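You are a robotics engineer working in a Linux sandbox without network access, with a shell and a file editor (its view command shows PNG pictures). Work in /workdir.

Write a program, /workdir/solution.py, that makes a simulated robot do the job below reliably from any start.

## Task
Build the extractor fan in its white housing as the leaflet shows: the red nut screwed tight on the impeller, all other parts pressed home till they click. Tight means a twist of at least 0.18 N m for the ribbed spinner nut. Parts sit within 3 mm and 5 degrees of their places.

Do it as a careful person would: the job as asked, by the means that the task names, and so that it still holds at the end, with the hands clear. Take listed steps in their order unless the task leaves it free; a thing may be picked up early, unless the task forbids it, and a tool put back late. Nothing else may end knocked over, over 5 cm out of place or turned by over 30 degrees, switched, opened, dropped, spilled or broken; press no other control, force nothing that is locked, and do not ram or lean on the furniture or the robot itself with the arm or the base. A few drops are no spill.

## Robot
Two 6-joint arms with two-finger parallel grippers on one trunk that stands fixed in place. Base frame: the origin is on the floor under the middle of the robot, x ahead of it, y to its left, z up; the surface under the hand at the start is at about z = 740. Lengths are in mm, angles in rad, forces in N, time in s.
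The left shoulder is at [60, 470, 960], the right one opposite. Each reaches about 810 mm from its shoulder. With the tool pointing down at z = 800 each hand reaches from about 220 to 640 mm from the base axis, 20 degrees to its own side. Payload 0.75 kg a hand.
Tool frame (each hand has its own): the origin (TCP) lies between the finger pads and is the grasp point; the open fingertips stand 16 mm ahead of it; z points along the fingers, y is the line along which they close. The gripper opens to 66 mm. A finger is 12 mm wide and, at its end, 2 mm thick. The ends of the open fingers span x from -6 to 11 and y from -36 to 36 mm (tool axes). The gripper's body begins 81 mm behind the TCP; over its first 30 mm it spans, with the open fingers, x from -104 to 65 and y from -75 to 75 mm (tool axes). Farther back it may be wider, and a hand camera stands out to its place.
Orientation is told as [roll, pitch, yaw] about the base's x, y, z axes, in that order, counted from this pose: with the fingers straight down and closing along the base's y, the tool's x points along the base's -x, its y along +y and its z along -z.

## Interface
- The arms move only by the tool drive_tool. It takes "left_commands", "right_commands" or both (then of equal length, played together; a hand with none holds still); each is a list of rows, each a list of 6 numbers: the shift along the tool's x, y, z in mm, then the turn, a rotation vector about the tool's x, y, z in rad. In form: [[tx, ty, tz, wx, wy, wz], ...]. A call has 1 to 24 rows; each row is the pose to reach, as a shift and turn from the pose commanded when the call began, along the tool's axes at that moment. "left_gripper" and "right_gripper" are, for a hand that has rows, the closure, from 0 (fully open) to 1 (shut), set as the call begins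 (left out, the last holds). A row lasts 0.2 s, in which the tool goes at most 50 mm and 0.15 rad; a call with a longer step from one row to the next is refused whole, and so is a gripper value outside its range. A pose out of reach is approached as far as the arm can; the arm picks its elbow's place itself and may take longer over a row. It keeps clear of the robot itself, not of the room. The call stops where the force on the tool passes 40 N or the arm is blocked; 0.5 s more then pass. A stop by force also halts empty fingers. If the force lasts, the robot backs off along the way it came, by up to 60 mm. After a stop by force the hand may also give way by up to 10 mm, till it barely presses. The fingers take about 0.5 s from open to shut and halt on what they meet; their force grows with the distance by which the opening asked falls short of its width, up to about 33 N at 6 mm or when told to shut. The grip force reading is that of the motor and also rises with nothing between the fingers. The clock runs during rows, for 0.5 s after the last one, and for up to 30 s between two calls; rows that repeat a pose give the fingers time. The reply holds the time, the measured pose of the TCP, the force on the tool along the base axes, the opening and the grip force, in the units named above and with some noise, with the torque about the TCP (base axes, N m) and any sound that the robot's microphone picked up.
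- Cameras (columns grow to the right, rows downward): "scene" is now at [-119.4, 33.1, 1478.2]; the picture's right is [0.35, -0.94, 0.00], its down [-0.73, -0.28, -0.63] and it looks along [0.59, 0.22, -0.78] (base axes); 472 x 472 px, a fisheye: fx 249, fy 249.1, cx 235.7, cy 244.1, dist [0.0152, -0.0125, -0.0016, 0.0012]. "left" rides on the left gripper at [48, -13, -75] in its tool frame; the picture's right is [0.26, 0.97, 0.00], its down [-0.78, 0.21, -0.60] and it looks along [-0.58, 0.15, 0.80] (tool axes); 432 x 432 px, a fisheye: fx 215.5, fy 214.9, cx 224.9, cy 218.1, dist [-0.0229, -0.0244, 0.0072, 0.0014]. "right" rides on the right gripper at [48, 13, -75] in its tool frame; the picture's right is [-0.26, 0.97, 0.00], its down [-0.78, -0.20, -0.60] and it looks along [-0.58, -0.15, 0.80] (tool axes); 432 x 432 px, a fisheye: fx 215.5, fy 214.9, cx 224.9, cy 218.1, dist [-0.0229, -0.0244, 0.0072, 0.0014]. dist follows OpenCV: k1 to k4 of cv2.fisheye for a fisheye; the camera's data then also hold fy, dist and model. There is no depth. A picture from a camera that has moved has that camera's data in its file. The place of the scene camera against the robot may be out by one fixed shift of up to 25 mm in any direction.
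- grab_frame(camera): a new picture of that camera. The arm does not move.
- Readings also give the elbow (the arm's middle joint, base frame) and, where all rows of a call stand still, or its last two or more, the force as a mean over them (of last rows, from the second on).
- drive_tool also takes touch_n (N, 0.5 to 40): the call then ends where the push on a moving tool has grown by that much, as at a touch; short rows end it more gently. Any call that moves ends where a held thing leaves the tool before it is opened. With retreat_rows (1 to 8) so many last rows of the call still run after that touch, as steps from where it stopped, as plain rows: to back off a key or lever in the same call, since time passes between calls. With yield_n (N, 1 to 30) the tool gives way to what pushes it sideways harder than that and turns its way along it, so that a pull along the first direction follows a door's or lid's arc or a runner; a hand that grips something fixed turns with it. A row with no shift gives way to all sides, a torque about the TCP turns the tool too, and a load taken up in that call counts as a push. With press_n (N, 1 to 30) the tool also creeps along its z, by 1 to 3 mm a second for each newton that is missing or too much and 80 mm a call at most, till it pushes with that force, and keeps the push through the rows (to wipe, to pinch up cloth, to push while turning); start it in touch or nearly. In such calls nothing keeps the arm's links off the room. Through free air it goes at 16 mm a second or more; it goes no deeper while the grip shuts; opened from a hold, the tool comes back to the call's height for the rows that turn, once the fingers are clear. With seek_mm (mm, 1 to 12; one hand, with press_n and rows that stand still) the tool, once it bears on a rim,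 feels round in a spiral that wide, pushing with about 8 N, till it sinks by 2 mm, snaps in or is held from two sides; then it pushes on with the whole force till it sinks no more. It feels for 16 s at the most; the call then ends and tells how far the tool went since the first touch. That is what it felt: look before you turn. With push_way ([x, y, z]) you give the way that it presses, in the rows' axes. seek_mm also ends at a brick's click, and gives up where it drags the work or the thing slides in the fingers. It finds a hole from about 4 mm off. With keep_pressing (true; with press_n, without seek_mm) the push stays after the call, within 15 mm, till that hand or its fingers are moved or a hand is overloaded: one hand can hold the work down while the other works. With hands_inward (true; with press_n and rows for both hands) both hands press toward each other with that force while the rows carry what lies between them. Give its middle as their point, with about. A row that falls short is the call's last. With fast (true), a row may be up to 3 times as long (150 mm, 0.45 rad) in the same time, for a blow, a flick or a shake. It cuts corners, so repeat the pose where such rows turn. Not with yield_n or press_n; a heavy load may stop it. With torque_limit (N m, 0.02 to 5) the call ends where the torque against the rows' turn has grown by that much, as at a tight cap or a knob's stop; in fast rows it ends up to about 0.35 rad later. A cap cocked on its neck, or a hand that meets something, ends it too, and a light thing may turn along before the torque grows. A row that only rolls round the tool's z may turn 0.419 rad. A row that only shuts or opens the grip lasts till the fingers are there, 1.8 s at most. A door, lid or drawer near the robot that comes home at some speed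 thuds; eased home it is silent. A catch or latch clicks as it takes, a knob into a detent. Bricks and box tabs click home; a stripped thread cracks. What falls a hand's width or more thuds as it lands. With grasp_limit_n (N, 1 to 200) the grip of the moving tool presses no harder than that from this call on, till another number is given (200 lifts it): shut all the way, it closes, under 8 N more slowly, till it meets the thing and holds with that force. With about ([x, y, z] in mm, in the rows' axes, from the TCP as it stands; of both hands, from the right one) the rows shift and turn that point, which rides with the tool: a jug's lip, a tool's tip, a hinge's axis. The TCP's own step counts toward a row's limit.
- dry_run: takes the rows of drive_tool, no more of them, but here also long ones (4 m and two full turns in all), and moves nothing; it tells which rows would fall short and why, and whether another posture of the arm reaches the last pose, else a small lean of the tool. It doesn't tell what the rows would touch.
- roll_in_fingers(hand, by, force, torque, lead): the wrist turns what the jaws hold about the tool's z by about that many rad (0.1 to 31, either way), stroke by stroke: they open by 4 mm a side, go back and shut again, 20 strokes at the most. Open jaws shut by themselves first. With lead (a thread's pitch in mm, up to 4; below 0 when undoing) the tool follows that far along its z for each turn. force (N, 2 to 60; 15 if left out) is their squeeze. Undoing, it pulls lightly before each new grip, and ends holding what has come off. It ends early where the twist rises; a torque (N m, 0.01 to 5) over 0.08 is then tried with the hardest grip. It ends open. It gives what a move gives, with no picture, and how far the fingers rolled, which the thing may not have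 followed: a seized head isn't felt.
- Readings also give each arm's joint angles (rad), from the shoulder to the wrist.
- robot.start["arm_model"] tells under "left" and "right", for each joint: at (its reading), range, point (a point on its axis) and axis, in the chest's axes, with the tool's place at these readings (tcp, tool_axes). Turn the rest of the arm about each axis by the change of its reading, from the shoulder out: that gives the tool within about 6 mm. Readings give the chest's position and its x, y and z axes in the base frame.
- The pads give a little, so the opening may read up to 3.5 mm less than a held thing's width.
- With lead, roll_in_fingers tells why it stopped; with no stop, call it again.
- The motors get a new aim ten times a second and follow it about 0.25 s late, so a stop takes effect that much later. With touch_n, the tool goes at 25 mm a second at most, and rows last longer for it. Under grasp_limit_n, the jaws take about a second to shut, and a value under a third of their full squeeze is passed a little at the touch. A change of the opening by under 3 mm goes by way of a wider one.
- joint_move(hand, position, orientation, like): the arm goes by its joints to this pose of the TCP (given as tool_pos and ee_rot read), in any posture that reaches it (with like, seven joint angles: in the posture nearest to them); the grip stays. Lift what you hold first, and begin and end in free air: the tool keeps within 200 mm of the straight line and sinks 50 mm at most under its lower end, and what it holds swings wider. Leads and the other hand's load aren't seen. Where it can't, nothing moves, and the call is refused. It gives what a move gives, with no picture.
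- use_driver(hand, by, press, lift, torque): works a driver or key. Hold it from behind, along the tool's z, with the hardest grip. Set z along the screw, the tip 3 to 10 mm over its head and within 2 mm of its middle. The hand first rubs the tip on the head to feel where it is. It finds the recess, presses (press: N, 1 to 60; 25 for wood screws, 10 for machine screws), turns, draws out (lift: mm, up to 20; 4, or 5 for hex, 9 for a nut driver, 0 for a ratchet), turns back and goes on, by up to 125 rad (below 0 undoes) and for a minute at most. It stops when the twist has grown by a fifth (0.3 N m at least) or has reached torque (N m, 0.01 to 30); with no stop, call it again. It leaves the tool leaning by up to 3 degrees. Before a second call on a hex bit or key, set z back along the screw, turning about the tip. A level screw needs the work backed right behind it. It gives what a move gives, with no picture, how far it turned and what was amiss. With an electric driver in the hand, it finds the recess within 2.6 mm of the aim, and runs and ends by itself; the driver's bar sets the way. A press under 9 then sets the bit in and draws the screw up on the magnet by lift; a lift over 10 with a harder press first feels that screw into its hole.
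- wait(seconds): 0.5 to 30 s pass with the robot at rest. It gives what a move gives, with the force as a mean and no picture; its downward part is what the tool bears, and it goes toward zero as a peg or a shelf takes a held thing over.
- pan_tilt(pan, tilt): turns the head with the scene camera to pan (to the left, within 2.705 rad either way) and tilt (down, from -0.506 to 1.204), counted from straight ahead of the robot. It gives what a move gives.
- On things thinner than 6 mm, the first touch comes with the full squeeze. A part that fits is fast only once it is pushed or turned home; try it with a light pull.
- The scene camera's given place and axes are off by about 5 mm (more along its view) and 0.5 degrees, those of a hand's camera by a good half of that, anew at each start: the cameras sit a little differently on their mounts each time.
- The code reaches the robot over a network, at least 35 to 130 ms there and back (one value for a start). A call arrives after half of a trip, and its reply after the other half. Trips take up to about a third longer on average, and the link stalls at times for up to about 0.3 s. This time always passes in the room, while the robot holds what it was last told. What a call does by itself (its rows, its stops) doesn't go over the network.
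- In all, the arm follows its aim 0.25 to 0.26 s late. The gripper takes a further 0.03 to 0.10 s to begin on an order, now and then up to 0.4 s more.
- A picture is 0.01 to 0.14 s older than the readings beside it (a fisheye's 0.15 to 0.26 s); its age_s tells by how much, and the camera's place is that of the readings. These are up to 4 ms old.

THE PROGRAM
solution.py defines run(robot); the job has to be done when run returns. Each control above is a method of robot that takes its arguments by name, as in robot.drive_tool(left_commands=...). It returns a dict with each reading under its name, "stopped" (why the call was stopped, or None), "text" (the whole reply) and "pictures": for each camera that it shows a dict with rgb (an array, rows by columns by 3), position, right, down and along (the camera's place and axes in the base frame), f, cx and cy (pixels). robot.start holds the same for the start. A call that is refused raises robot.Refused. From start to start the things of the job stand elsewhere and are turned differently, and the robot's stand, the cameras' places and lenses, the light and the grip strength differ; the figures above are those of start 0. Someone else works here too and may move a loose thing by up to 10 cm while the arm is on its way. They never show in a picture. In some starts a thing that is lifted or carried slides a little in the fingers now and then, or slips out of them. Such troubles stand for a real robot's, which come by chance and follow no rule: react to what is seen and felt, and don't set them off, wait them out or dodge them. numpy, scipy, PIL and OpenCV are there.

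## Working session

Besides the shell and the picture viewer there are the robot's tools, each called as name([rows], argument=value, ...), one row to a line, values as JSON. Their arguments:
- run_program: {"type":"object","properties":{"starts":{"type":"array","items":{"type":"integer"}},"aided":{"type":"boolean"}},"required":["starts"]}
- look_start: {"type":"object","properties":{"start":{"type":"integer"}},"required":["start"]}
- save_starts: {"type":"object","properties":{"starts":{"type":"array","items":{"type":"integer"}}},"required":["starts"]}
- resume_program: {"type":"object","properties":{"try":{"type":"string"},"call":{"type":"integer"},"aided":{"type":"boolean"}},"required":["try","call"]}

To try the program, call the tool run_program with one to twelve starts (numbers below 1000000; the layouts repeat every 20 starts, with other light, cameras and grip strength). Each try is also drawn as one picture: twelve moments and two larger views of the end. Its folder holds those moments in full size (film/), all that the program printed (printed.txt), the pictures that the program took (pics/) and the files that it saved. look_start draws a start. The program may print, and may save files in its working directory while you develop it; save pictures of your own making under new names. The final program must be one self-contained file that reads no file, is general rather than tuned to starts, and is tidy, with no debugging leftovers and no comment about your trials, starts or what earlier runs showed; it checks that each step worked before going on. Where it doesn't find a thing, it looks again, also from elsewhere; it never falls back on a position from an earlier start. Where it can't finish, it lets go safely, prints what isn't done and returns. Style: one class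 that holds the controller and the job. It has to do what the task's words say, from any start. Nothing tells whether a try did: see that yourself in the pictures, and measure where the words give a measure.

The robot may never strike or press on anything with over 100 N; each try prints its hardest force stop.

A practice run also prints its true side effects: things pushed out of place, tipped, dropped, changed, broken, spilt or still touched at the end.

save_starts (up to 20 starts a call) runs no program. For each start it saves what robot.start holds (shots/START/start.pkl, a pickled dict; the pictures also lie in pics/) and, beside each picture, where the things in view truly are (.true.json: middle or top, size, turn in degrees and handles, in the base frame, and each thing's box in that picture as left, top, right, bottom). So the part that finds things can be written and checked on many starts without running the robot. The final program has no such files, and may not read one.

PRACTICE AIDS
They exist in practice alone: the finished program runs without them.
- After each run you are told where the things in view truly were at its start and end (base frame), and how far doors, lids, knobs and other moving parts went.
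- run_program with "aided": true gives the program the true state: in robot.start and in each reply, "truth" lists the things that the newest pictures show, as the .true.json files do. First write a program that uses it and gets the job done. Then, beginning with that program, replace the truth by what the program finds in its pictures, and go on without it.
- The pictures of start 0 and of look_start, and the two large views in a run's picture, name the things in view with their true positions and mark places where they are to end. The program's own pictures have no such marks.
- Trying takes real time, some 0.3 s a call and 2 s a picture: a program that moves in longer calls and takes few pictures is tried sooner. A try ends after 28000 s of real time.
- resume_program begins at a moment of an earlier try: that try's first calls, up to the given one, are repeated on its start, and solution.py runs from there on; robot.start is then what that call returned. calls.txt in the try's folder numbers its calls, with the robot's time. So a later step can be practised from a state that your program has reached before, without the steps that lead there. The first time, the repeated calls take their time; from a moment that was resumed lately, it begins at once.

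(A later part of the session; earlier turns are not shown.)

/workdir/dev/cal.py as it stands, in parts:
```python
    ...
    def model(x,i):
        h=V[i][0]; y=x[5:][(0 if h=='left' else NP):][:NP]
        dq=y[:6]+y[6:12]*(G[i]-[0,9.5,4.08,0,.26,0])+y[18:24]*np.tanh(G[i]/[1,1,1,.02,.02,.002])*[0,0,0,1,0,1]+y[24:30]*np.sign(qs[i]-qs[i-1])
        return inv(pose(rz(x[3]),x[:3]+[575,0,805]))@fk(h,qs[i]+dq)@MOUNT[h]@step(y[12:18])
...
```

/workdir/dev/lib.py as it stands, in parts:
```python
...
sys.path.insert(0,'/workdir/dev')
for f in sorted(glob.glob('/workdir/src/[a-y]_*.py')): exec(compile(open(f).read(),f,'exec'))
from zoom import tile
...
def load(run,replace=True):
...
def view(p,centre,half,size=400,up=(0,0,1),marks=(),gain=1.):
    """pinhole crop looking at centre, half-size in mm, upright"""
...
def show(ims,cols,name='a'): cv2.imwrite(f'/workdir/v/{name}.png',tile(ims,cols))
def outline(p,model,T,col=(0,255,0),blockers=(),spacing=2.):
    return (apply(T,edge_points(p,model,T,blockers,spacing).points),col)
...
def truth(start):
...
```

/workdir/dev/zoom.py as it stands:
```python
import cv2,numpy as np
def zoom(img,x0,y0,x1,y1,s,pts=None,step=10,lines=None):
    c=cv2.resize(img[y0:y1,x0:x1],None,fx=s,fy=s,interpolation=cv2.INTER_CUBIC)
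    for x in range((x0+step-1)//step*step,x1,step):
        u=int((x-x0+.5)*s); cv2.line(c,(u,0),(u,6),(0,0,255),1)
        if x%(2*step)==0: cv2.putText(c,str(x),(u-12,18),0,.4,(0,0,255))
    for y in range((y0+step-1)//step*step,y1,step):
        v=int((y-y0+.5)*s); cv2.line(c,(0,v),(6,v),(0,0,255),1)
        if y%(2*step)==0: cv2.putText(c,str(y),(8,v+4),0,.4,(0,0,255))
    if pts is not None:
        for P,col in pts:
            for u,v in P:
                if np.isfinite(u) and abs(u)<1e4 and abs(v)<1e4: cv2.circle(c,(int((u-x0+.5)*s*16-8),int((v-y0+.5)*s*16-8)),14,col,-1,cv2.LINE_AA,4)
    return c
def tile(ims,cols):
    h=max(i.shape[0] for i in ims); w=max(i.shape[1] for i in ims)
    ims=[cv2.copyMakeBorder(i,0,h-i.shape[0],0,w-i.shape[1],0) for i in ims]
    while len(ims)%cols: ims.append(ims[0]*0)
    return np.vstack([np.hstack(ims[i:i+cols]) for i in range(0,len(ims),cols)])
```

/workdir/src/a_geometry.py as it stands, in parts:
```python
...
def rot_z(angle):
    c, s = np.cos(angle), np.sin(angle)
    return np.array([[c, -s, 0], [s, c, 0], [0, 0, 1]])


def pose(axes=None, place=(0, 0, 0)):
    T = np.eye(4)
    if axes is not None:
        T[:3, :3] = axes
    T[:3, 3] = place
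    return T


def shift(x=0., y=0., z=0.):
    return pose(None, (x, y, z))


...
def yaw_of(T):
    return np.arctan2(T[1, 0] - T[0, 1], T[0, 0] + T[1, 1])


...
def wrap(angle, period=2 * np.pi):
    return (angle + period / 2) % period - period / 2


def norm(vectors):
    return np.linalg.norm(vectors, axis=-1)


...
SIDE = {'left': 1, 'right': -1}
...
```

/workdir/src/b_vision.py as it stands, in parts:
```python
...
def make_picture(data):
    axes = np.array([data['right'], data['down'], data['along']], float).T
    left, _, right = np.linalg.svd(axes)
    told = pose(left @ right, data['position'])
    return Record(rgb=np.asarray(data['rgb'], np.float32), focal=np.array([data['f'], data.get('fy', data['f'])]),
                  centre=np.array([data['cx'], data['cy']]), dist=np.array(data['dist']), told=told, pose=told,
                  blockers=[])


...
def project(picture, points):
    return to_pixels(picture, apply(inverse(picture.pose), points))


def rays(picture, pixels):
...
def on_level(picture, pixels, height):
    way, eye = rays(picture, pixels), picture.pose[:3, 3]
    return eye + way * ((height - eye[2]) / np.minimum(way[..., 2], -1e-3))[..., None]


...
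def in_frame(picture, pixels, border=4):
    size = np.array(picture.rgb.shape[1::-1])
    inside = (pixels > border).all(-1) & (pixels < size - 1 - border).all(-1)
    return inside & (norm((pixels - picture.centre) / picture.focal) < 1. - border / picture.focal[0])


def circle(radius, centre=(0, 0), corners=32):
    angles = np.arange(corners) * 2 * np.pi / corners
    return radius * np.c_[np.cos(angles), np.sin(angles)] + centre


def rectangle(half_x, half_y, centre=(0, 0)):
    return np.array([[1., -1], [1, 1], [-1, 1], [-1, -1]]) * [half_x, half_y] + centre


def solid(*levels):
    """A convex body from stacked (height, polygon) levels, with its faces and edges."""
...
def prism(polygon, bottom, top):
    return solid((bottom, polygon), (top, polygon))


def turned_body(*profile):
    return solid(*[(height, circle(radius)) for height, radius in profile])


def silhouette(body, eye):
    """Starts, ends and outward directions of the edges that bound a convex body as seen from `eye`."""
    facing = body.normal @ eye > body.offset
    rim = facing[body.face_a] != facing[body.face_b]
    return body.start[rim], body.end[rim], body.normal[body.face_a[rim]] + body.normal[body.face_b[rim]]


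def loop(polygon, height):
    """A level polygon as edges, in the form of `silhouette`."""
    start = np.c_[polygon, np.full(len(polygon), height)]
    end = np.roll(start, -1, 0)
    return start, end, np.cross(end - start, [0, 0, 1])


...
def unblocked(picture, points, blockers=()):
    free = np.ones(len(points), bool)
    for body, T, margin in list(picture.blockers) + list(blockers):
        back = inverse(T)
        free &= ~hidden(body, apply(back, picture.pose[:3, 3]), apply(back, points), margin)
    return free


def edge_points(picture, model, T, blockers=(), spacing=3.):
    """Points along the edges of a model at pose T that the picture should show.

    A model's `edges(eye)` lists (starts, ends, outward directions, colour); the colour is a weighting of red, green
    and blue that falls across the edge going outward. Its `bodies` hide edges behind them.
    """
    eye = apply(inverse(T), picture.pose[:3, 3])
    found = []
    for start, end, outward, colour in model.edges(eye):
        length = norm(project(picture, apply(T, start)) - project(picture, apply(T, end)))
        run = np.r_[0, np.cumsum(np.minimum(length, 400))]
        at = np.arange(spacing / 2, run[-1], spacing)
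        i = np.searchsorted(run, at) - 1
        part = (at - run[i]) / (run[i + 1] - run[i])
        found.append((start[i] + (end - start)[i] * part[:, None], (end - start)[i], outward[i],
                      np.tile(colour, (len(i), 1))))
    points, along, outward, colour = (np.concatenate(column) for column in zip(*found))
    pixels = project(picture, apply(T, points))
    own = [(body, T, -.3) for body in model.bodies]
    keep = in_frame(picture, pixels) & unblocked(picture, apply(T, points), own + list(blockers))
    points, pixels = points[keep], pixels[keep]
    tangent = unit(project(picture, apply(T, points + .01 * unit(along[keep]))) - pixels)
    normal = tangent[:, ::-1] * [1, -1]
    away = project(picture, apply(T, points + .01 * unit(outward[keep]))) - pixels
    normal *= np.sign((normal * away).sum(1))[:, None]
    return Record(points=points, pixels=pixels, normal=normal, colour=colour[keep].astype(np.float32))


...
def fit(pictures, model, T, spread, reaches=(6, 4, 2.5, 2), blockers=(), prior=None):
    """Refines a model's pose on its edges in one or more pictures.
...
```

View /workdir/v/a.png

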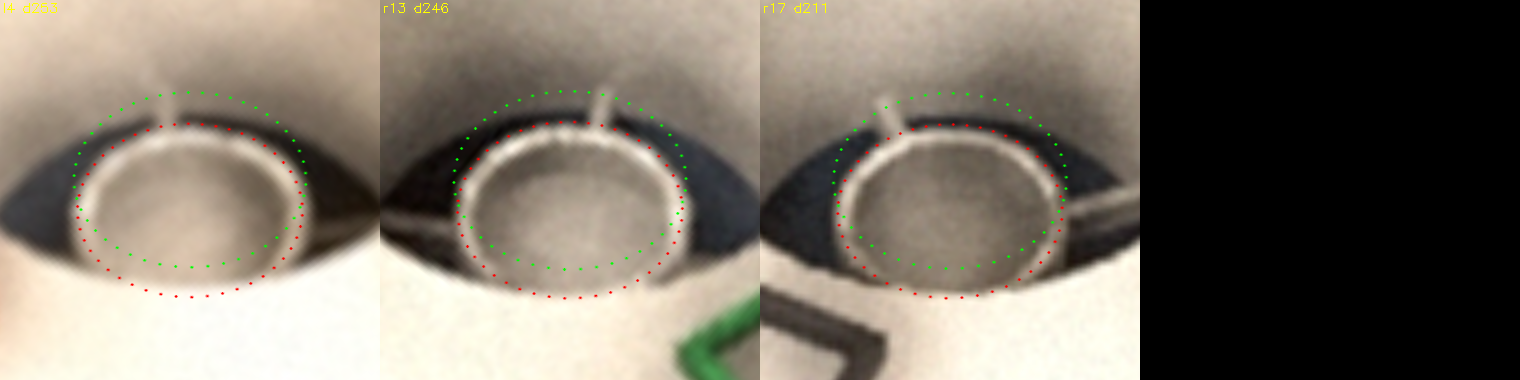

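```bash
cd /workdir; python3 - <<'E'
s=open('dev/lib.py').read()
s=s.replace("for f in sorted(glob.glob('/workdir/src/[a-y]_*.py')): exec(compile(open(f).read(),f,'exec'))","open('/tmp/all.py','w').write(''.join(open(f).read() for f in sorted(glob.glob('/workdir/src/[a-y]_*.py'))));exec(compile(open('/tmp/all.py').read(),'/tmp/all.py','exec'))")
open('dev/lib.py','w').write(s)
s=open('src/b_vision.py').read()
s=s.replace("""    A model's `edges(eye)` lists (starts, ends, outward directions, colour); the colour is a weighting of red, green
    and blue that falls across the edge going outward. Its `bodies` hide edges behind them.""","""    A model's `edges(eye)` lists (starts, ends, outward directions, colour); the colour is a weighting of red, green
    and blue that falls across the edge going outward, or zero for any change. Its `bodies` hide edges behind them.""")
s=s.replace("blockers=[])","blockers=[], classes=None)")
s=s.rstrip()+'''


def ramp(values, start, end):
    return np.clip((values - start) / (end - start), 0, 1)


def colour_classes(picture, table_height):
    """How much each pixel looks like each kind of surface, judged against the table's own colour; NaN if unseen."""
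    rows, columns = picture.rgb.shape[:2]
    pixels = np.stack(np.meshgrid(np.arange(0, columns, 3), np.arange(0, rows, 3)), -1).reshape(-1, 2)
    places = on_level(picture, pixels, table_height + 10)
    seen = in_frame(picture, pixels) & (rays(picture, pixels)[:, 2] < -.1) & unblocked(picture, places)
    tone = np.log(cv2.GaussianBlur(picture.rgb, (0, 0), .7) + 6)
    table = tone[pixels[:, 1], pixels[:, 0]][seen & (norm(places[:, :2] - [550, 0]) < 520)]
    blueness = table[:, 2] - table[:, 0]
    tone = tone - np.median(table[blueness > np.percentile(blueness, 85) - .12], 0)
    warm, green, light = tone @ np.float32([1, 0, -1]), tone @ np.float32([-1, 2, -1]), tone.mean(2)
    plain = ramp(abs(green), .35, .2)
    neutral = ramp(warm, .1, .22) * ramp(warm, .7, .5) * plain
    classes = {'table': ramp(warm, .22, .1) * plain * ramp(light, -1.1, -.8), 'dark': ramp(light, -.45, -.9) * plain,
               'grey': neutral * ramp(light, -1.1, -.8), 'white': neutral * ramp(light, .1, .3),
               'warm': ramp(warm, .45, .75) * ramp(green, -.45, -.25), 'green': ramp(green, .25, .7),
               'red': ramp(warm, .45, .75) * ramp(green, -.25, -.5)}
    seen = np.kron(seen.reshape(-1, len(range(0, columns, 3))), np.ones((3, 3)))[:rows, :columns]
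    return {name: np.where(seen, image, np.nan).astype(np.float32) for name, image in classes.items()}


def likeness(picture, marks, places, axes):
    """For each place, how well the picture shows the colours of a model's marks there; NaN where it can't tell."""
    score = np.ones(len(places))
    for name, points in marks:
        pixels = project(picture, places[:, None] + points @ axes.T).astype(np.float32)
        values = cv2.remap(picture.classes[name], pixels[..., 0], pixels[..., 1], cv2.INTER_NEAREST,
                           borderValue=np.nan)
        known = np.isfinite(values).sum(1)
        score *= np.where(known > .4 * len(points), np.nansum(values, 1) / np.maximum(known, 1), np.nan)
    return score


def search(pictures, model, places, yaws, count=3):
    """The likeliest upright poses of a model among these places and yaws, each with its score."""
    scores = np.array([[likeness(picture, model.marks, places, rot_z(yaw)) for picture in pictures] for yaw in yaws])
    scores = np.nansum(scores, 1) / np.maximum(np.isfinite(scores).sum(1), 1)
    found = []
    for _ in range(count):
        turn, at = np.unravel_index(scores.argmax(), scores.shape)
        near = norm(places - places[at]) < 12
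        weight = ramp(scores[turn], .85 * scores[turn, at], scores[turn, at] + 1e-6) * near + 1e-9 * near
        found.append((scores[turn, at], pose(rot_z(yaws[turn]), weight @ places / weight.sum())))
        scores[:, norm(places - places[at]) < 25] = 0
    return found


'''
open('src/b_vision.py','w').write(s)
E
cat > src/c_models.py <<'E'
# ---------------------------------------------------------------- the things

TABLE = 740.
PLATE = 65.                                                          # top of the housing above the table
ANY, BRIGHT, DARK = np.zeros(3), np.full(3, 1 / 3), np.full(3, -1 / 3)
WHITE_ON_BLUE, DARK_ON_WHITE, WARM = np.array([1, 0, -.3]), np.array([0, 0, -1.]), np.array([.8, 0, -.8])
RED, GREEN = np.array([.8, -.4, -.4]), np.array([-.5, 1, -.5])
NOTCHES = np.arange(-2, 3) * 28.                                     # where the slats stand in their stand
SLOTS = np.arange(-2, 3) * 19.                                       # and where in the cover


def finger_bodies(width):
    shape = ((-90, -26, 24, 0, 28), (-45, -30, 30, 0, 27), (16.5, -3, 10, 0, 2.5))
    return [solid(*[(z, rectangle((x1 - x0) / 2, (y1 - y0) / 2, ((x0 + x1) / 2, side * (width + y0 + y1) / 2)))
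                    for z, x0, x1, y0, y1 in shape]) for side in (1, -1)]


HAND_BODIES = [prism(rectangle(28, 76), -135, -78), prism(rectangle(22, 38, (44, 0)), -100, -71),
               prism(rectangle(40, 36, (-65, 0)), -135, -81), prism(rectangle(32, 40), -240, -135)]


def skin(bodies, spacing=10.):
    """Points along the edges of some bodies."""
    return np.unique(np.concatenate([np.linspace(start, end, int(norm(end - start) / spacing) + 2)
                                     for body in bodies for start, end in zip(body.start, body.end)]).round(1), axis=0)


def ring(radius, height, corners=10):
    return np.c_[circle(radius, corners=corners), np.full(corners, height)]


def grid(xs, ys, height):
    return np.array([[x, y, height] for x in xs for y in ys], float)


def frame(half_x, half_y, height):
    """Corners and middles of the sides of a level rectangle."""
    return np.delete(grid((-half_x, 0, half_x), (-half_y, 0, half_y), height), 4, 0)


def plain_model(body, colour, marks, period):
    """A part that is one convex body of one colour; `period` is the turn after which it looks the same, 0 if round."""
    return Record(edges=lambda eye: [(*silhouette(body, eye), colour)], bodies=[body], hull=body, marks=marks,
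                  period=period)


def housing_model():
    sockets = [prism(circle(12.2, (0, 72.2)), 0, 6.7), prism(rectangle(23.45, 11.4, (0, -72.2)), 0, 6.7),
               prism(rectangle(12.3, 17.35, (-72.1, 0)), 0, 6.9)]
    plate = prism(rectangle(93.1, 93.1), -2.8, 0)

    def edges(eye):
        return ([(*silhouette(socket, eye), DARK_ON_WHITE) for socket in sockets]
                + [(*silhouette(plate, eye), WHITE_ON_BLUE), (*loop(circle(50.4, corners=72), 0), DARK)])
    posts = [prism(rectangle(8, 8, centre), 0, 13) for centre in rectangle(82, 82)]
    return Record(edges=edges, bodies=sockets, hull=prism(rectangle(93.1, 93.1), -PLATE, 0), posts=posts)


def motor_model():
    can = turned_body((0, 21), (29, 21), (30, 20))
    boss = turned_body((30, 9), (36.3, 9), (37, 8.3))
    shaft = turned_body((37, 4), (71, 4), (72, 3))

    def edges(eye):
        band = [(*loop(circle(21.1), height)[:2], np.tile([0, 0, way], (32, 1)), DARK_ON_WHITE)
                for height, way in ((14.9, -1), (22.7, 1))]
        return band + [(*silhouette(can, eye), ANY), (*silhouette(boss, eye), DARK), (*silhouette(shaft, eye), ANY)]
    return Record(edges=edges, bodies=[can, boss, shaft], hull=turned_body((0, 21), (30, 21), (72, 4)), period=0,
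                  marks=[('grey', ring(15, 30)), ('dark', ring(7, 34)), ('table', ring(38, 20))])


def impeller_model():
    hub, neck = turned_body((0, 18), (15.5, 18)), turned_body((15.5, 13.6), (25.3, 13.6), (26, 12.9))
    strip = rectangle(14.7, .5, (32.8, 0))
    blades = [solid(*[(height, strip @ rot_z(angle + lag)[:2, :2].T) for height, lag in ((2.8, -.63), (15.6, 0))])
              for angle in np.arange(7) * 2 * np.pi / 7]

    def edges(eye):
        return ([(*silhouette(body, eye), ANY) for body in blades + [neck]]
                + [(*loop(circle(17.8), 15.3), ANY), (*loop(circle(4.3), 26), DARK)])
    return Record(edges=edges, bodies=blades + [hub, neck], hull=turned_body((0, 48), (16, 48), (26, 14)),
                  period=2 * np.pi / 7, marks=[('grey', ring(10, 26)), ('grey', ring(32, 9, 16)), ('table', ring(58, 8))])


def cover_model():
    shell = prism(rectangle(93.1, 93.1), 0, 42)
    teeth = [prism(rectangle(6.5, 3.8, (x, y)), 28, 42) for x in SLOTS[1:] - 9.5 for y in (-60.5, 60.5)]

    def edges(eye):
        start, end, outward = loop(rectangle(56.7, 56.8), 42)
        near = ((start - eye) * outward).sum(1) < 0
        gaps = [loop(rectangle(3, 3.3, (x, y)), 42) for x in SLOTS for y in (-60.5, 60.5)]
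        return [(*silhouette(shell, eye), WHITE_ON_BLUE), (start[near], end[near], -outward[near], BRIGHT),
                (*(np.concatenate([gap[k][::2] for gap in gaps]) for k in range(3)), DARK)]
    return Record(edges=edges, bodies=[], hull=shell, period=np.pi, teeth=teeth,
                  marks=[('white', np.r_[frame(66, 70, 42), frame(84, 84, 42)]), ('table', frame(116, 116, 30)),
                         ('table', frame(20, 20, 42))])


def stand_model(notches):
    """The stand with slats in the given notches."""
    base = prism(rectangle(70, 50), 0, 10)
    slats = [prism(rectangle(2.5, 63.5, (NOTCHES[k], 0)), 10, 30) for k in notches]

    def edges(eye):
        return ([(*silhouette(base, eye), WARM)]
                + [(*loop(rectangle(2.5, 63.5, (NOTCHES[k], 0)), 30), BRIGHT) for k in notches])
    return Record(edges=edges, bodies=slats, hull=prism(rectangle(70, 64), 0, 30), period=np.pi,
                  marks=[('warm', grid((-66, -42, -14, 14, 42, 66), (-42, 0, 42), 12)),
                         ('table', np.r_[grid((-84, 84), (-40, 0, 40), 12), grid((-42, -14, 14, 42), (-66, 66), 12)])])


HOUSING = housing_model()
MODELS = {
    'motor': motor_model(),
    'impeller': impeller_model(),
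    'nut': plain_model(turned_body((0, 13.3), (10, 13.3), (16, 7.6)), RED,
                       [('red', ring(8, 11)), ('table', ring(26, 9))], 0),
    'capacitor': plain_model(turned_body((0, 9), (23.7, 9), (25, 8)), WARM,
                             [('warm', np.r_[ring(4, 4, 4), ring(4, 11, 4)]), ('table', ring(24, 13))], 0),
    'timer': plain_model(prism(rectangle(20, 8), 0, 24), GREEN,
                         [('green', grid((-16, -9, 9, 16), (-4, 4), 20)), ('table', frame(32, 20, 15))], np.pi),
    'switch': plain_model(prism(rectangle(9, 14), 0, 23), DARK,
                          [('dark', grid((-5, 5), (-10, 0, 10), 12)), ('table', frame(21, 26, 12))], np.pi),
    'cover': cover_model(),
    'stand': stand_model(range(5)),
    'slat': plain_model(prism(rectangle(2.5, 63.5), 0, 20), ANY,
                        [('grey', grid((0,), np.arange(-55, 56, 22), 19)), ('table', grid((-22, 22), (-40, 0, 40), 10))],
                        np.pi)}


E
cat > dev/t6.py <<'E'
from lib import *
import time
ims=[]
for s in (2,8,9,17):
    P,d=load(f'011_start{s}'); H=d['state']['housing']; tr=truth(s); tr['stand']=tr['slat2']@shift(z=-10)
    for hand,pics,names in (('left',P[-6:-3],('motor','impeller','stand')),('right',P[-3:],('nut','capacitor','timer','switch','cover'))):
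        for p in pics: p.blockers=p.blockers+[(HOUSING.hull,H,3)]; p.classes=colour_classes(p,740)
        places=grid(np.arange(300,850,4.),np.arange(0,520,4.)*SIDE[hand],740)
        for n in names:
            m=MODELS[n]; t=time.time()
            yaws=np.arange(-np.pi/2,np.pi/2-.01,np.pi/12) if m.period==np.pi else [0]
            F=search(pics,m,places,yaws); T=F[0][1]; t1=time.time()-t
            best=max((fit(pics,m,T@pose(rot_z(a)),np.array([6,6,1,.001,.001,.2 if m.period else 1e-6]),(5,3,2,1.5)) for a in (np.arange(4)*m.period/4 if n=='impeller' else (0,np.pi/2) if n=='cover' else (0,))),key=lambda f:f.count)
            e=lambda T:'%.0f %.0f %.0f'%(*(T-tr[n])[:2,3],np.degrees(wrap(yaw_of(T)-yaw_of(tr[n]),np.pi))*(m.period==np.pi)) if n in tr else str(T[:2,3])
            print(s,n,'%.2f %.2f'%(F[0][0],F[1][0]),e(T),'| fit',e(best.pose),'%.2f %d'%(best.share,best.count),'t %.1f %.1f'%(t1,time.time()-t-t1))
            if s==9: ims.append(view(pics[0],best.pose[:3,3]+[0,0,15],abs(m.hull.corners).max()*1.6,300,marks=[outline(pics[0],m,best.pose)]))
show(ims,4)
E
python3 dev/t6.py
```

```text
2 motor 0.67 0.19 -2 3 -0 | fit -2 2 -0 0.69 102 t 0.2 0.0
2 impeller 0.96 0.73 -6 -9 0 | fit -5 -4 0 0.40 82 t 0.2 0.2
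2 stand 0.88 0.65 1 3 1 | fit -4 5 1 0.75 501 t 1.8 0.0
2 nut 1.00 0.06 1 3 -0 | fit 3 2 -0 0.47 24 t 0.1 0.0
2 capacitor 0.95 0.43 [ 586.64 -434.94] | fit [ 589.17 -436.19] 0.63 19 t 0.1 0.0
2 timer 0.97 0.45 3 2 -2 | fit 3 2 -1 0.59 27 t 0.8 0.0
2 switch 0.87 0.47 -0 5 -39 | fit 1 3 -42 0.30 12 t 0.7 0.0
2 cover 1.00 0.75 -2 1 86 | fit 1 3 -0 0.73 251 t 1.6 0.1
8 motor 0.47 0.09 5 -2 -0 | fit 6 -5 -0 0.45 72 t 0.1 0.0
8 impeller 0.93 0.58 -0 -10 -0 | fit 5 -4 0 0.54 147 t 0.2 0.2
8 stand 0.58 0.57 -10 -1 1 | fit -21 -0 0 0.44 325 t 1.8 0.1
8 nut 1.00 0.03 1 -1 0 | fit 3 -2 0 0.54 29 t 0.1 0.0
8 capacitor 0.73 0.15 -2 -2 0 | fit 3 -1 0 0.34 15 t 0.1 0.0
8 timer 0.95 0.64 4 -2 19 | fit 4 -3 5 0.36 21 t 0.9 0.0
8 switch 0.86 0.37 -0 -0 -29 | fit 2 -1 -24 0.50 16 t 0.7 0.0
8 cover 0.73 0.58 -3 -3 -1 | fit 4 -1 0 0.77 249 t 1.9 0.1
9 motor 0.44 0.13 -1 6 -0 | fit 1 5 -0 0.63 68 t 0.1 0.0
9 impeller 0.87 0.57 0 -0 -0 | fit -0 7 0 0.76 134 t 0.1 0.2
9 stand 0.57 0.49 5 11 -6 | fit -2 10 0 0.74 475 t 1.5 0.0
9 nut 1.00 0.01 6 5 -0 | fit 6 6 -0 0.38 21 t 0.1 0.0
9 capacitor 0.94 0.24 7 6 0 | fit 10 4 0 0.63 19 t 0.1 0.0
9 timer 0.93 0.67 11 6 22 | fit 10 6 1 0.59 38 t 0.8 0.0
9 switch 0.90 0.58 6 10 42 | fit 9 6 44 0.26 9 t 0.7 0.0
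9 cover 0.95 0.82 9 -1 -7 | fit 7 8 1 0.76 268 t 1.6 0.1
17 motor 0.47 0.16 1 9 -0 | fit 2 6 -0 0.57 88 t 0.1 0.0
17 impeller 0.95 0.50 -3 -1 -0 | fit -2 7 0 0.56 106 t 0.2 0.2
17 stand 0.83 0.64 1 10 3 | fit -1 8 1 0.53 473 t 1.6 0.1
17 nut 1.00 0.04 6 1 -0 | fit 6 -0 -0 0.47 26 t 0.1 0.0
17 capacitor 0.94 0.55 5 4 -0 | fit 7 2 -0 0.67 20 t 0.1 0.0
17 timer 0.94 0.61 9 5 -1 | fit 6 5 1 0.61 28 t 0.8 0.0
17 switch 0.94 0.36 -4 8 -41 | fit -4 7 -46 0.48 15 t 0.7 0.0
17 cover 1.00 0.86 6 10 82 | fit 4 4 1 0.80 303 t 1.7 0.1
```

View /workdir/v/a.png

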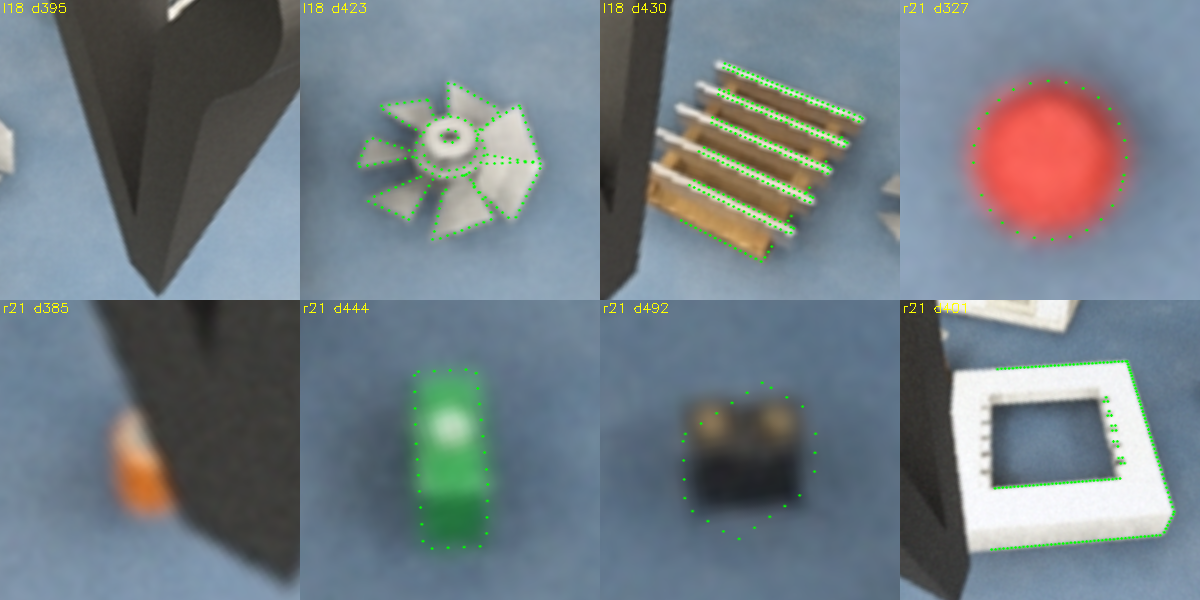

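```bash
cd /workdir && ls -la . src dev && cat mk.sh && cat src/a_geometry.py
```

```text
.:
total 72
drwxr-xr-x  9 agent agent  4096 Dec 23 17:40 .
drwxr-xr-x 22 root  root   4096 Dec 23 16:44 ..
drwxr-xr-x  2 agent agent  4096 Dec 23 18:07 dev
-rwxr-xr-x  1 agent agent   146 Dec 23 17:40 mk.sh
drwxr-xr-x  2 agent agent  4096 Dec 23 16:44 pics
drwxr-xr-x 17 agent agent  4096 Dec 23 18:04 runs
drwxr-xr-x 22 agent agent  4096 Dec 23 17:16 shots
-rw-r--r--  1 agent agent 32370 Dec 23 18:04 solution.py
drwxr-xr-x  2 agent agent  4096 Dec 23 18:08 src
drwxr-xr-x  3 agent agent  4096 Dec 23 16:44 start0
drwxr-xr-x  2 agent agent  4096 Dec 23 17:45 v

dev:
total 280
drwxr-xr-x 2 agent agent   4096 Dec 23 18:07 .
drwxr-xr-x 9 agent agent   4096 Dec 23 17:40 ..
-rw-r--r-- 1 agent agent   5648 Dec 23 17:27 ba.py
-rw-r--r-- 1 agent agent  32009 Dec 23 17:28 ba0.pkl
-rw-r--r-- 1 agent agent 128532 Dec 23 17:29 ba1.pkl
-rw-r--r-- 1 agent agent   1466 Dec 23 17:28 ba2.py
-rw-r--r-- 1 agent agent   1962 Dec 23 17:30 cal.py
-rw-r--r-- 1 agent agent   1281 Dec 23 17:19 e1.py
-rw-r--r-- 1 agent agent   1373 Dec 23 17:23 e2.py
-rw-r--r-- 1 agent agent    858 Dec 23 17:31 e3.py
-rw-r--r-- 1 agent agent   1629 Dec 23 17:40 e4.py
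-rw-r--r-- 1 agent agent   1039 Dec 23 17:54 e5.py
-rw-r--r-- 1 agent agent    812 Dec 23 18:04 e6.py
-rw-r--r-- 1 agent agent   1355 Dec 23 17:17 geo.py
-rw-r--r-- 1 agent agent   1690 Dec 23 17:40 hooks.py
-rw-r--r-- 1 agent agent   1560 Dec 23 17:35 kin.py
-rw-r--r-- 1 agent agent   6111 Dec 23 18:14 lib.py
-rw-r--r-- 1 agent agent   2525 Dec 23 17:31 lib0.py
-rw-r--r-- 1 agent agent    703 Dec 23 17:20 sheet.py
-rw-r--r-- 1 agent agent   1317 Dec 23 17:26 t1.py
-rw-r--r-- 1 agent agent    702 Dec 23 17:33 t2.py
-rw-r--r-- 1 agent agent   1388 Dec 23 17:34 t3.py
-rw-r--r-- 1 agent agent   1197 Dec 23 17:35 t4.py
-rw-r--r-- 1 agent agent   1654 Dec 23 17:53 t5.py
-rw-r--r-- 1 agent agent   1389 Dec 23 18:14 t6.py
-rw-r--r-- 1 agent agent    824 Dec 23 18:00 t7.py
-rw-r--r-- 1 agent agent    502 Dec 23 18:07 t8.py
-rw-r--r-- 1 agent agent    258 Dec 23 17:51 tab.py
-rw-r--r-- 1 agent agent   2820 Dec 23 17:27 vis.py
-rw-r--r-- 1 agent agent   1065 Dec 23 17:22 zoom.py

src:
total 52
drwxr-xr-x 2 agent agent  4096 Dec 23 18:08 .
drwxr-xr-x 9 agent agent  4096 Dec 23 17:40 ..
-rw-r--r-- 1 agent agent  5580 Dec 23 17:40 a_geometry.py
-rw-r--r-- 1 agent agent 14122 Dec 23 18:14 b_vision.py
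-rw-r--r-- 1 agent agent  6831 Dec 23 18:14 c_models.py
-rw-r--r-- 1 agent agent 12162 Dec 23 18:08 d_control.py
#!/bin/bash
cd /workdir; cat src/[a-y]_*.py dev/hooks.py dev/$1.py > solution.py && python3 -c "import ast;ast.parse(open('solution.py').read())"
"""Builds the extractor fan: motor, impeller, nut, three modules, cover, five slats.

Lengths are in mm, angles in rad unless a name says degrees; poses are 4 x 4 matrices in the base frame.
"""
from types import SimpleNamespace as Record

import cv2
import numpy as np
from scipy.spatial.transform import Rotation

# ---------------------------------------------------------------- geometry


def rotation(vector):
    return cv2.Rodrigues(np.asarray(vector, float))[0]


def rot_x(angle):
    c, s = np.cos(angle), np.sin(angle)
    return np.array([[1, 0, 0], [0, c, -s], [0, s, c]])


def rot_y(angle):
    c, s = np.cos(angle), np.sin(angle)
    return np.array([[c, 0, s], [0, 1, 0], [-s, 0, c]])


def rot_z(angle):
    c, s = np.cos(angle), np.sin(angle)
    return np.array([[c, -s, 0], [s, c, 0], [0, 0, 1]])


def pose(axes=None, place=(0, 0, 0)):
    T = np.eye(4)
    if axes is not None:
        T[:3, :3] = axes
    T[:3, 3] = place
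    return T


def shift(x=0., y=0., z=0.):
    return pose(None, (x, y, z))


def inverse(T):
    return pose(T[:3, :3].T, -T[:3, :3].T @ T[:3, 3])


def apply(T, points):
    return np.asarray(points, float) @ T[:3, :3].T + T[:3, 3]


def from_twist(twist):
    return pose(rotation(twist[3:]), twist[:3])


def to_twist(T):
    return np.r_[T[:3, 3], Rotation.from_matrix(T[:3, :3]).as_rotvec()]


def turned(T, axes, point):
    """Pose T after the rotation `axes` (base frame) about `point`."""
    return pose(axes, point - axes @ point) @ T


def between(A, B, part):
    turn = to_twist(inverse(A) @ B)[3:]
    return pose(A[:3, :3] @ rotation(turn * part), A[:3, 3] + (B[:3, 3] - A[:3, 3]) * part)


def yaw_of(T):
    return np.arctan2(T[1, 0] - T[0, 1], T[0, 0] + T[1, 1])


def tilt_of(T):
    return np.arccos(np.clip(T[2, 2], -1, 1))


def wrap(angle, period=2 * np.pi):
    return (angle + period / 2) % period - period / 2


def norm(vectors):
    return np.linalg.norm(vectors, axis=-1)


def unit(vectors):
    return vectors / np.maximum(norm(vectors), 1e-12)[..., None]


# ---------------------------------------------------------------- the arms

HANDS = ('left', 'right')
OTHER = {'left': 'right', 'right': 'left'}
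SIDE = {'left': 1, 'right': -1}
SHOULDER = {'left': np.array([60., 470, 960]), 'right': np.array([60., -470, 960])}
UPPER_ARM, FOREARM, HAND = np.array([59.55, 0, 300]), 300., 199.74
LOWEST = np.array([-3., -1.8, .25, -3., -1.8, -3.])
HIGHEST = np.array([3., 1.2217, 3.05, 3., 2.19, 3.])
STIFFNESS = np.array([43., 265, 227, 78, 37, 10.4])                  # N m per rad
SAG = np.radians([0, .03, 0, -.2, .1, 0])                            # unread yield per N m of weight
DOWN = np.diag([-1., 1, -1])
FLANGE = rot_y(np.pi / 2)
MOUNT = {'left': pose(rotation([-.5442, -.4187, 1.2644]), [48.2, -12.8, -74.4]),
         'right': pose(rotation([-.4484, -.5826, 1.7598]), [48.2, 12.6, -75.9])}
OPENING = 66.


def leaning(heading, lean, sway=0.):
    """Tool axes (degrees): fingers lean toward `heading`, close across it, and sway about it."""
    heading, lean, sway = np.radians([heading, lean, sway])
    return rot_z(heading) @ rot_x(sway) @ rot_y(-lean) @ DOWN


def chain(hand, q):
    """Tool pose, joint axes and points on them, for waist, shoulder, elbow and three wrist angles."""
    waist = rot_z(q[0])
    upper = waist @ rot_y(q[1])
    fore = upper @ rot_y(q[2] - np.pi / 2)
    rolled = fore @ rot_x(q[3])
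    bent = rolled @ rot_y(q[4])
    elbow = SHOULDER[hand] + upper @ UPPER_ARM
    wrist = elbow + FOREARM * fore[:, 0]
    axes = np.array([waist[:, 2], waist[:, 1], waist[:, 1], fore[:, 0], rolled[:, 1], bent[:, 0]])
    points = np.array([SHOULDER[hand]] * 2 + [elbow] + [wrist] * 3)
    return pose(bent @ rot_x(q[5]) @ FLANGE, wrist + HAND * bent[:, 0]), axes, points


def forward(hand, q):
    return chain(hand, q)[0]


def jacobian(hand, q):
    T, axes, points = chain(hand, q)
    return np.vstack([np.cross(axes, T[:3, 3] - points).T, axes.T])


def solve(hand, T, near=None):
    """Joint angles for a tool pose, elbow up, the wrist as `near` has it; out of reach, the elbow is straight."""
    wrist = T[:3, 3] - HAND * T[:3, 2] - SHOULDER[hand]
    upper = norm(UPPER_ARM)
    span = np.clip(norm(wrist), 20, upper + FOREARM - 1e-6)
    rise = np.arctan2(wrist[2], np.hypot(wrist[0], wrist[1]))
    at_shoulder = np.arccos((upper ** 2 + span ** 2 - FOREARM ** 2) / (2 * upper * span))
    at_wrist = np.arccos((FOREARM ** 2 + span ** 2 - upper ** 2) / (2 * FOREARM * span))
    waist = np.arctan2(wrist[1], wrist[0])
    shoulder = np.arctan2(UPPER_ARM[2], UPPER_ARM[0]) - rise - at_shoulder
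    M = (rot_z(waist) @ rot_y(at_wrist - rise)).T @ T[:3, :3] @ FLANGE.T
    q = np.array([waist, shoulder, np.pi / 2 - rise + at_wrist - shoulder,
                  np.arctan2(M[1, 0], -M[2, 0]), np.arccos(np.clip(M[0, 0], -1, 1)), np.arctan2(M[0, 1], M[0, 2])])
    if near is None:
        return q
    options = [near + wrap(option - near) for option in (q, q * [1, 1, 1, 1, -1, 1] + [0, 0, 0, np.pi, 0, np.pi])]
    return min(options, key=lambda option: norm(option - near))


def weight_torque(hand, q):
    """What the arm's own weight puts on each joint, in N m."""
    T, axes, points = chain(hand, q)
    masses = ((1., points[1] + .65 * (points[2] - points[1]), 2), (.9, points[2] + .55 * (points[3] - points[2]), 3),
              (.85, apply(T, [-15, 0, -110]), 6))
    torque = np.zeros(6)
    for mass, centre, joints in masses:
        torque[:joints] += (np.cross(centre - points, [0, 0, -9.81e-3 * mass]) * axes).sum(1)[:joints]
    return torque
```

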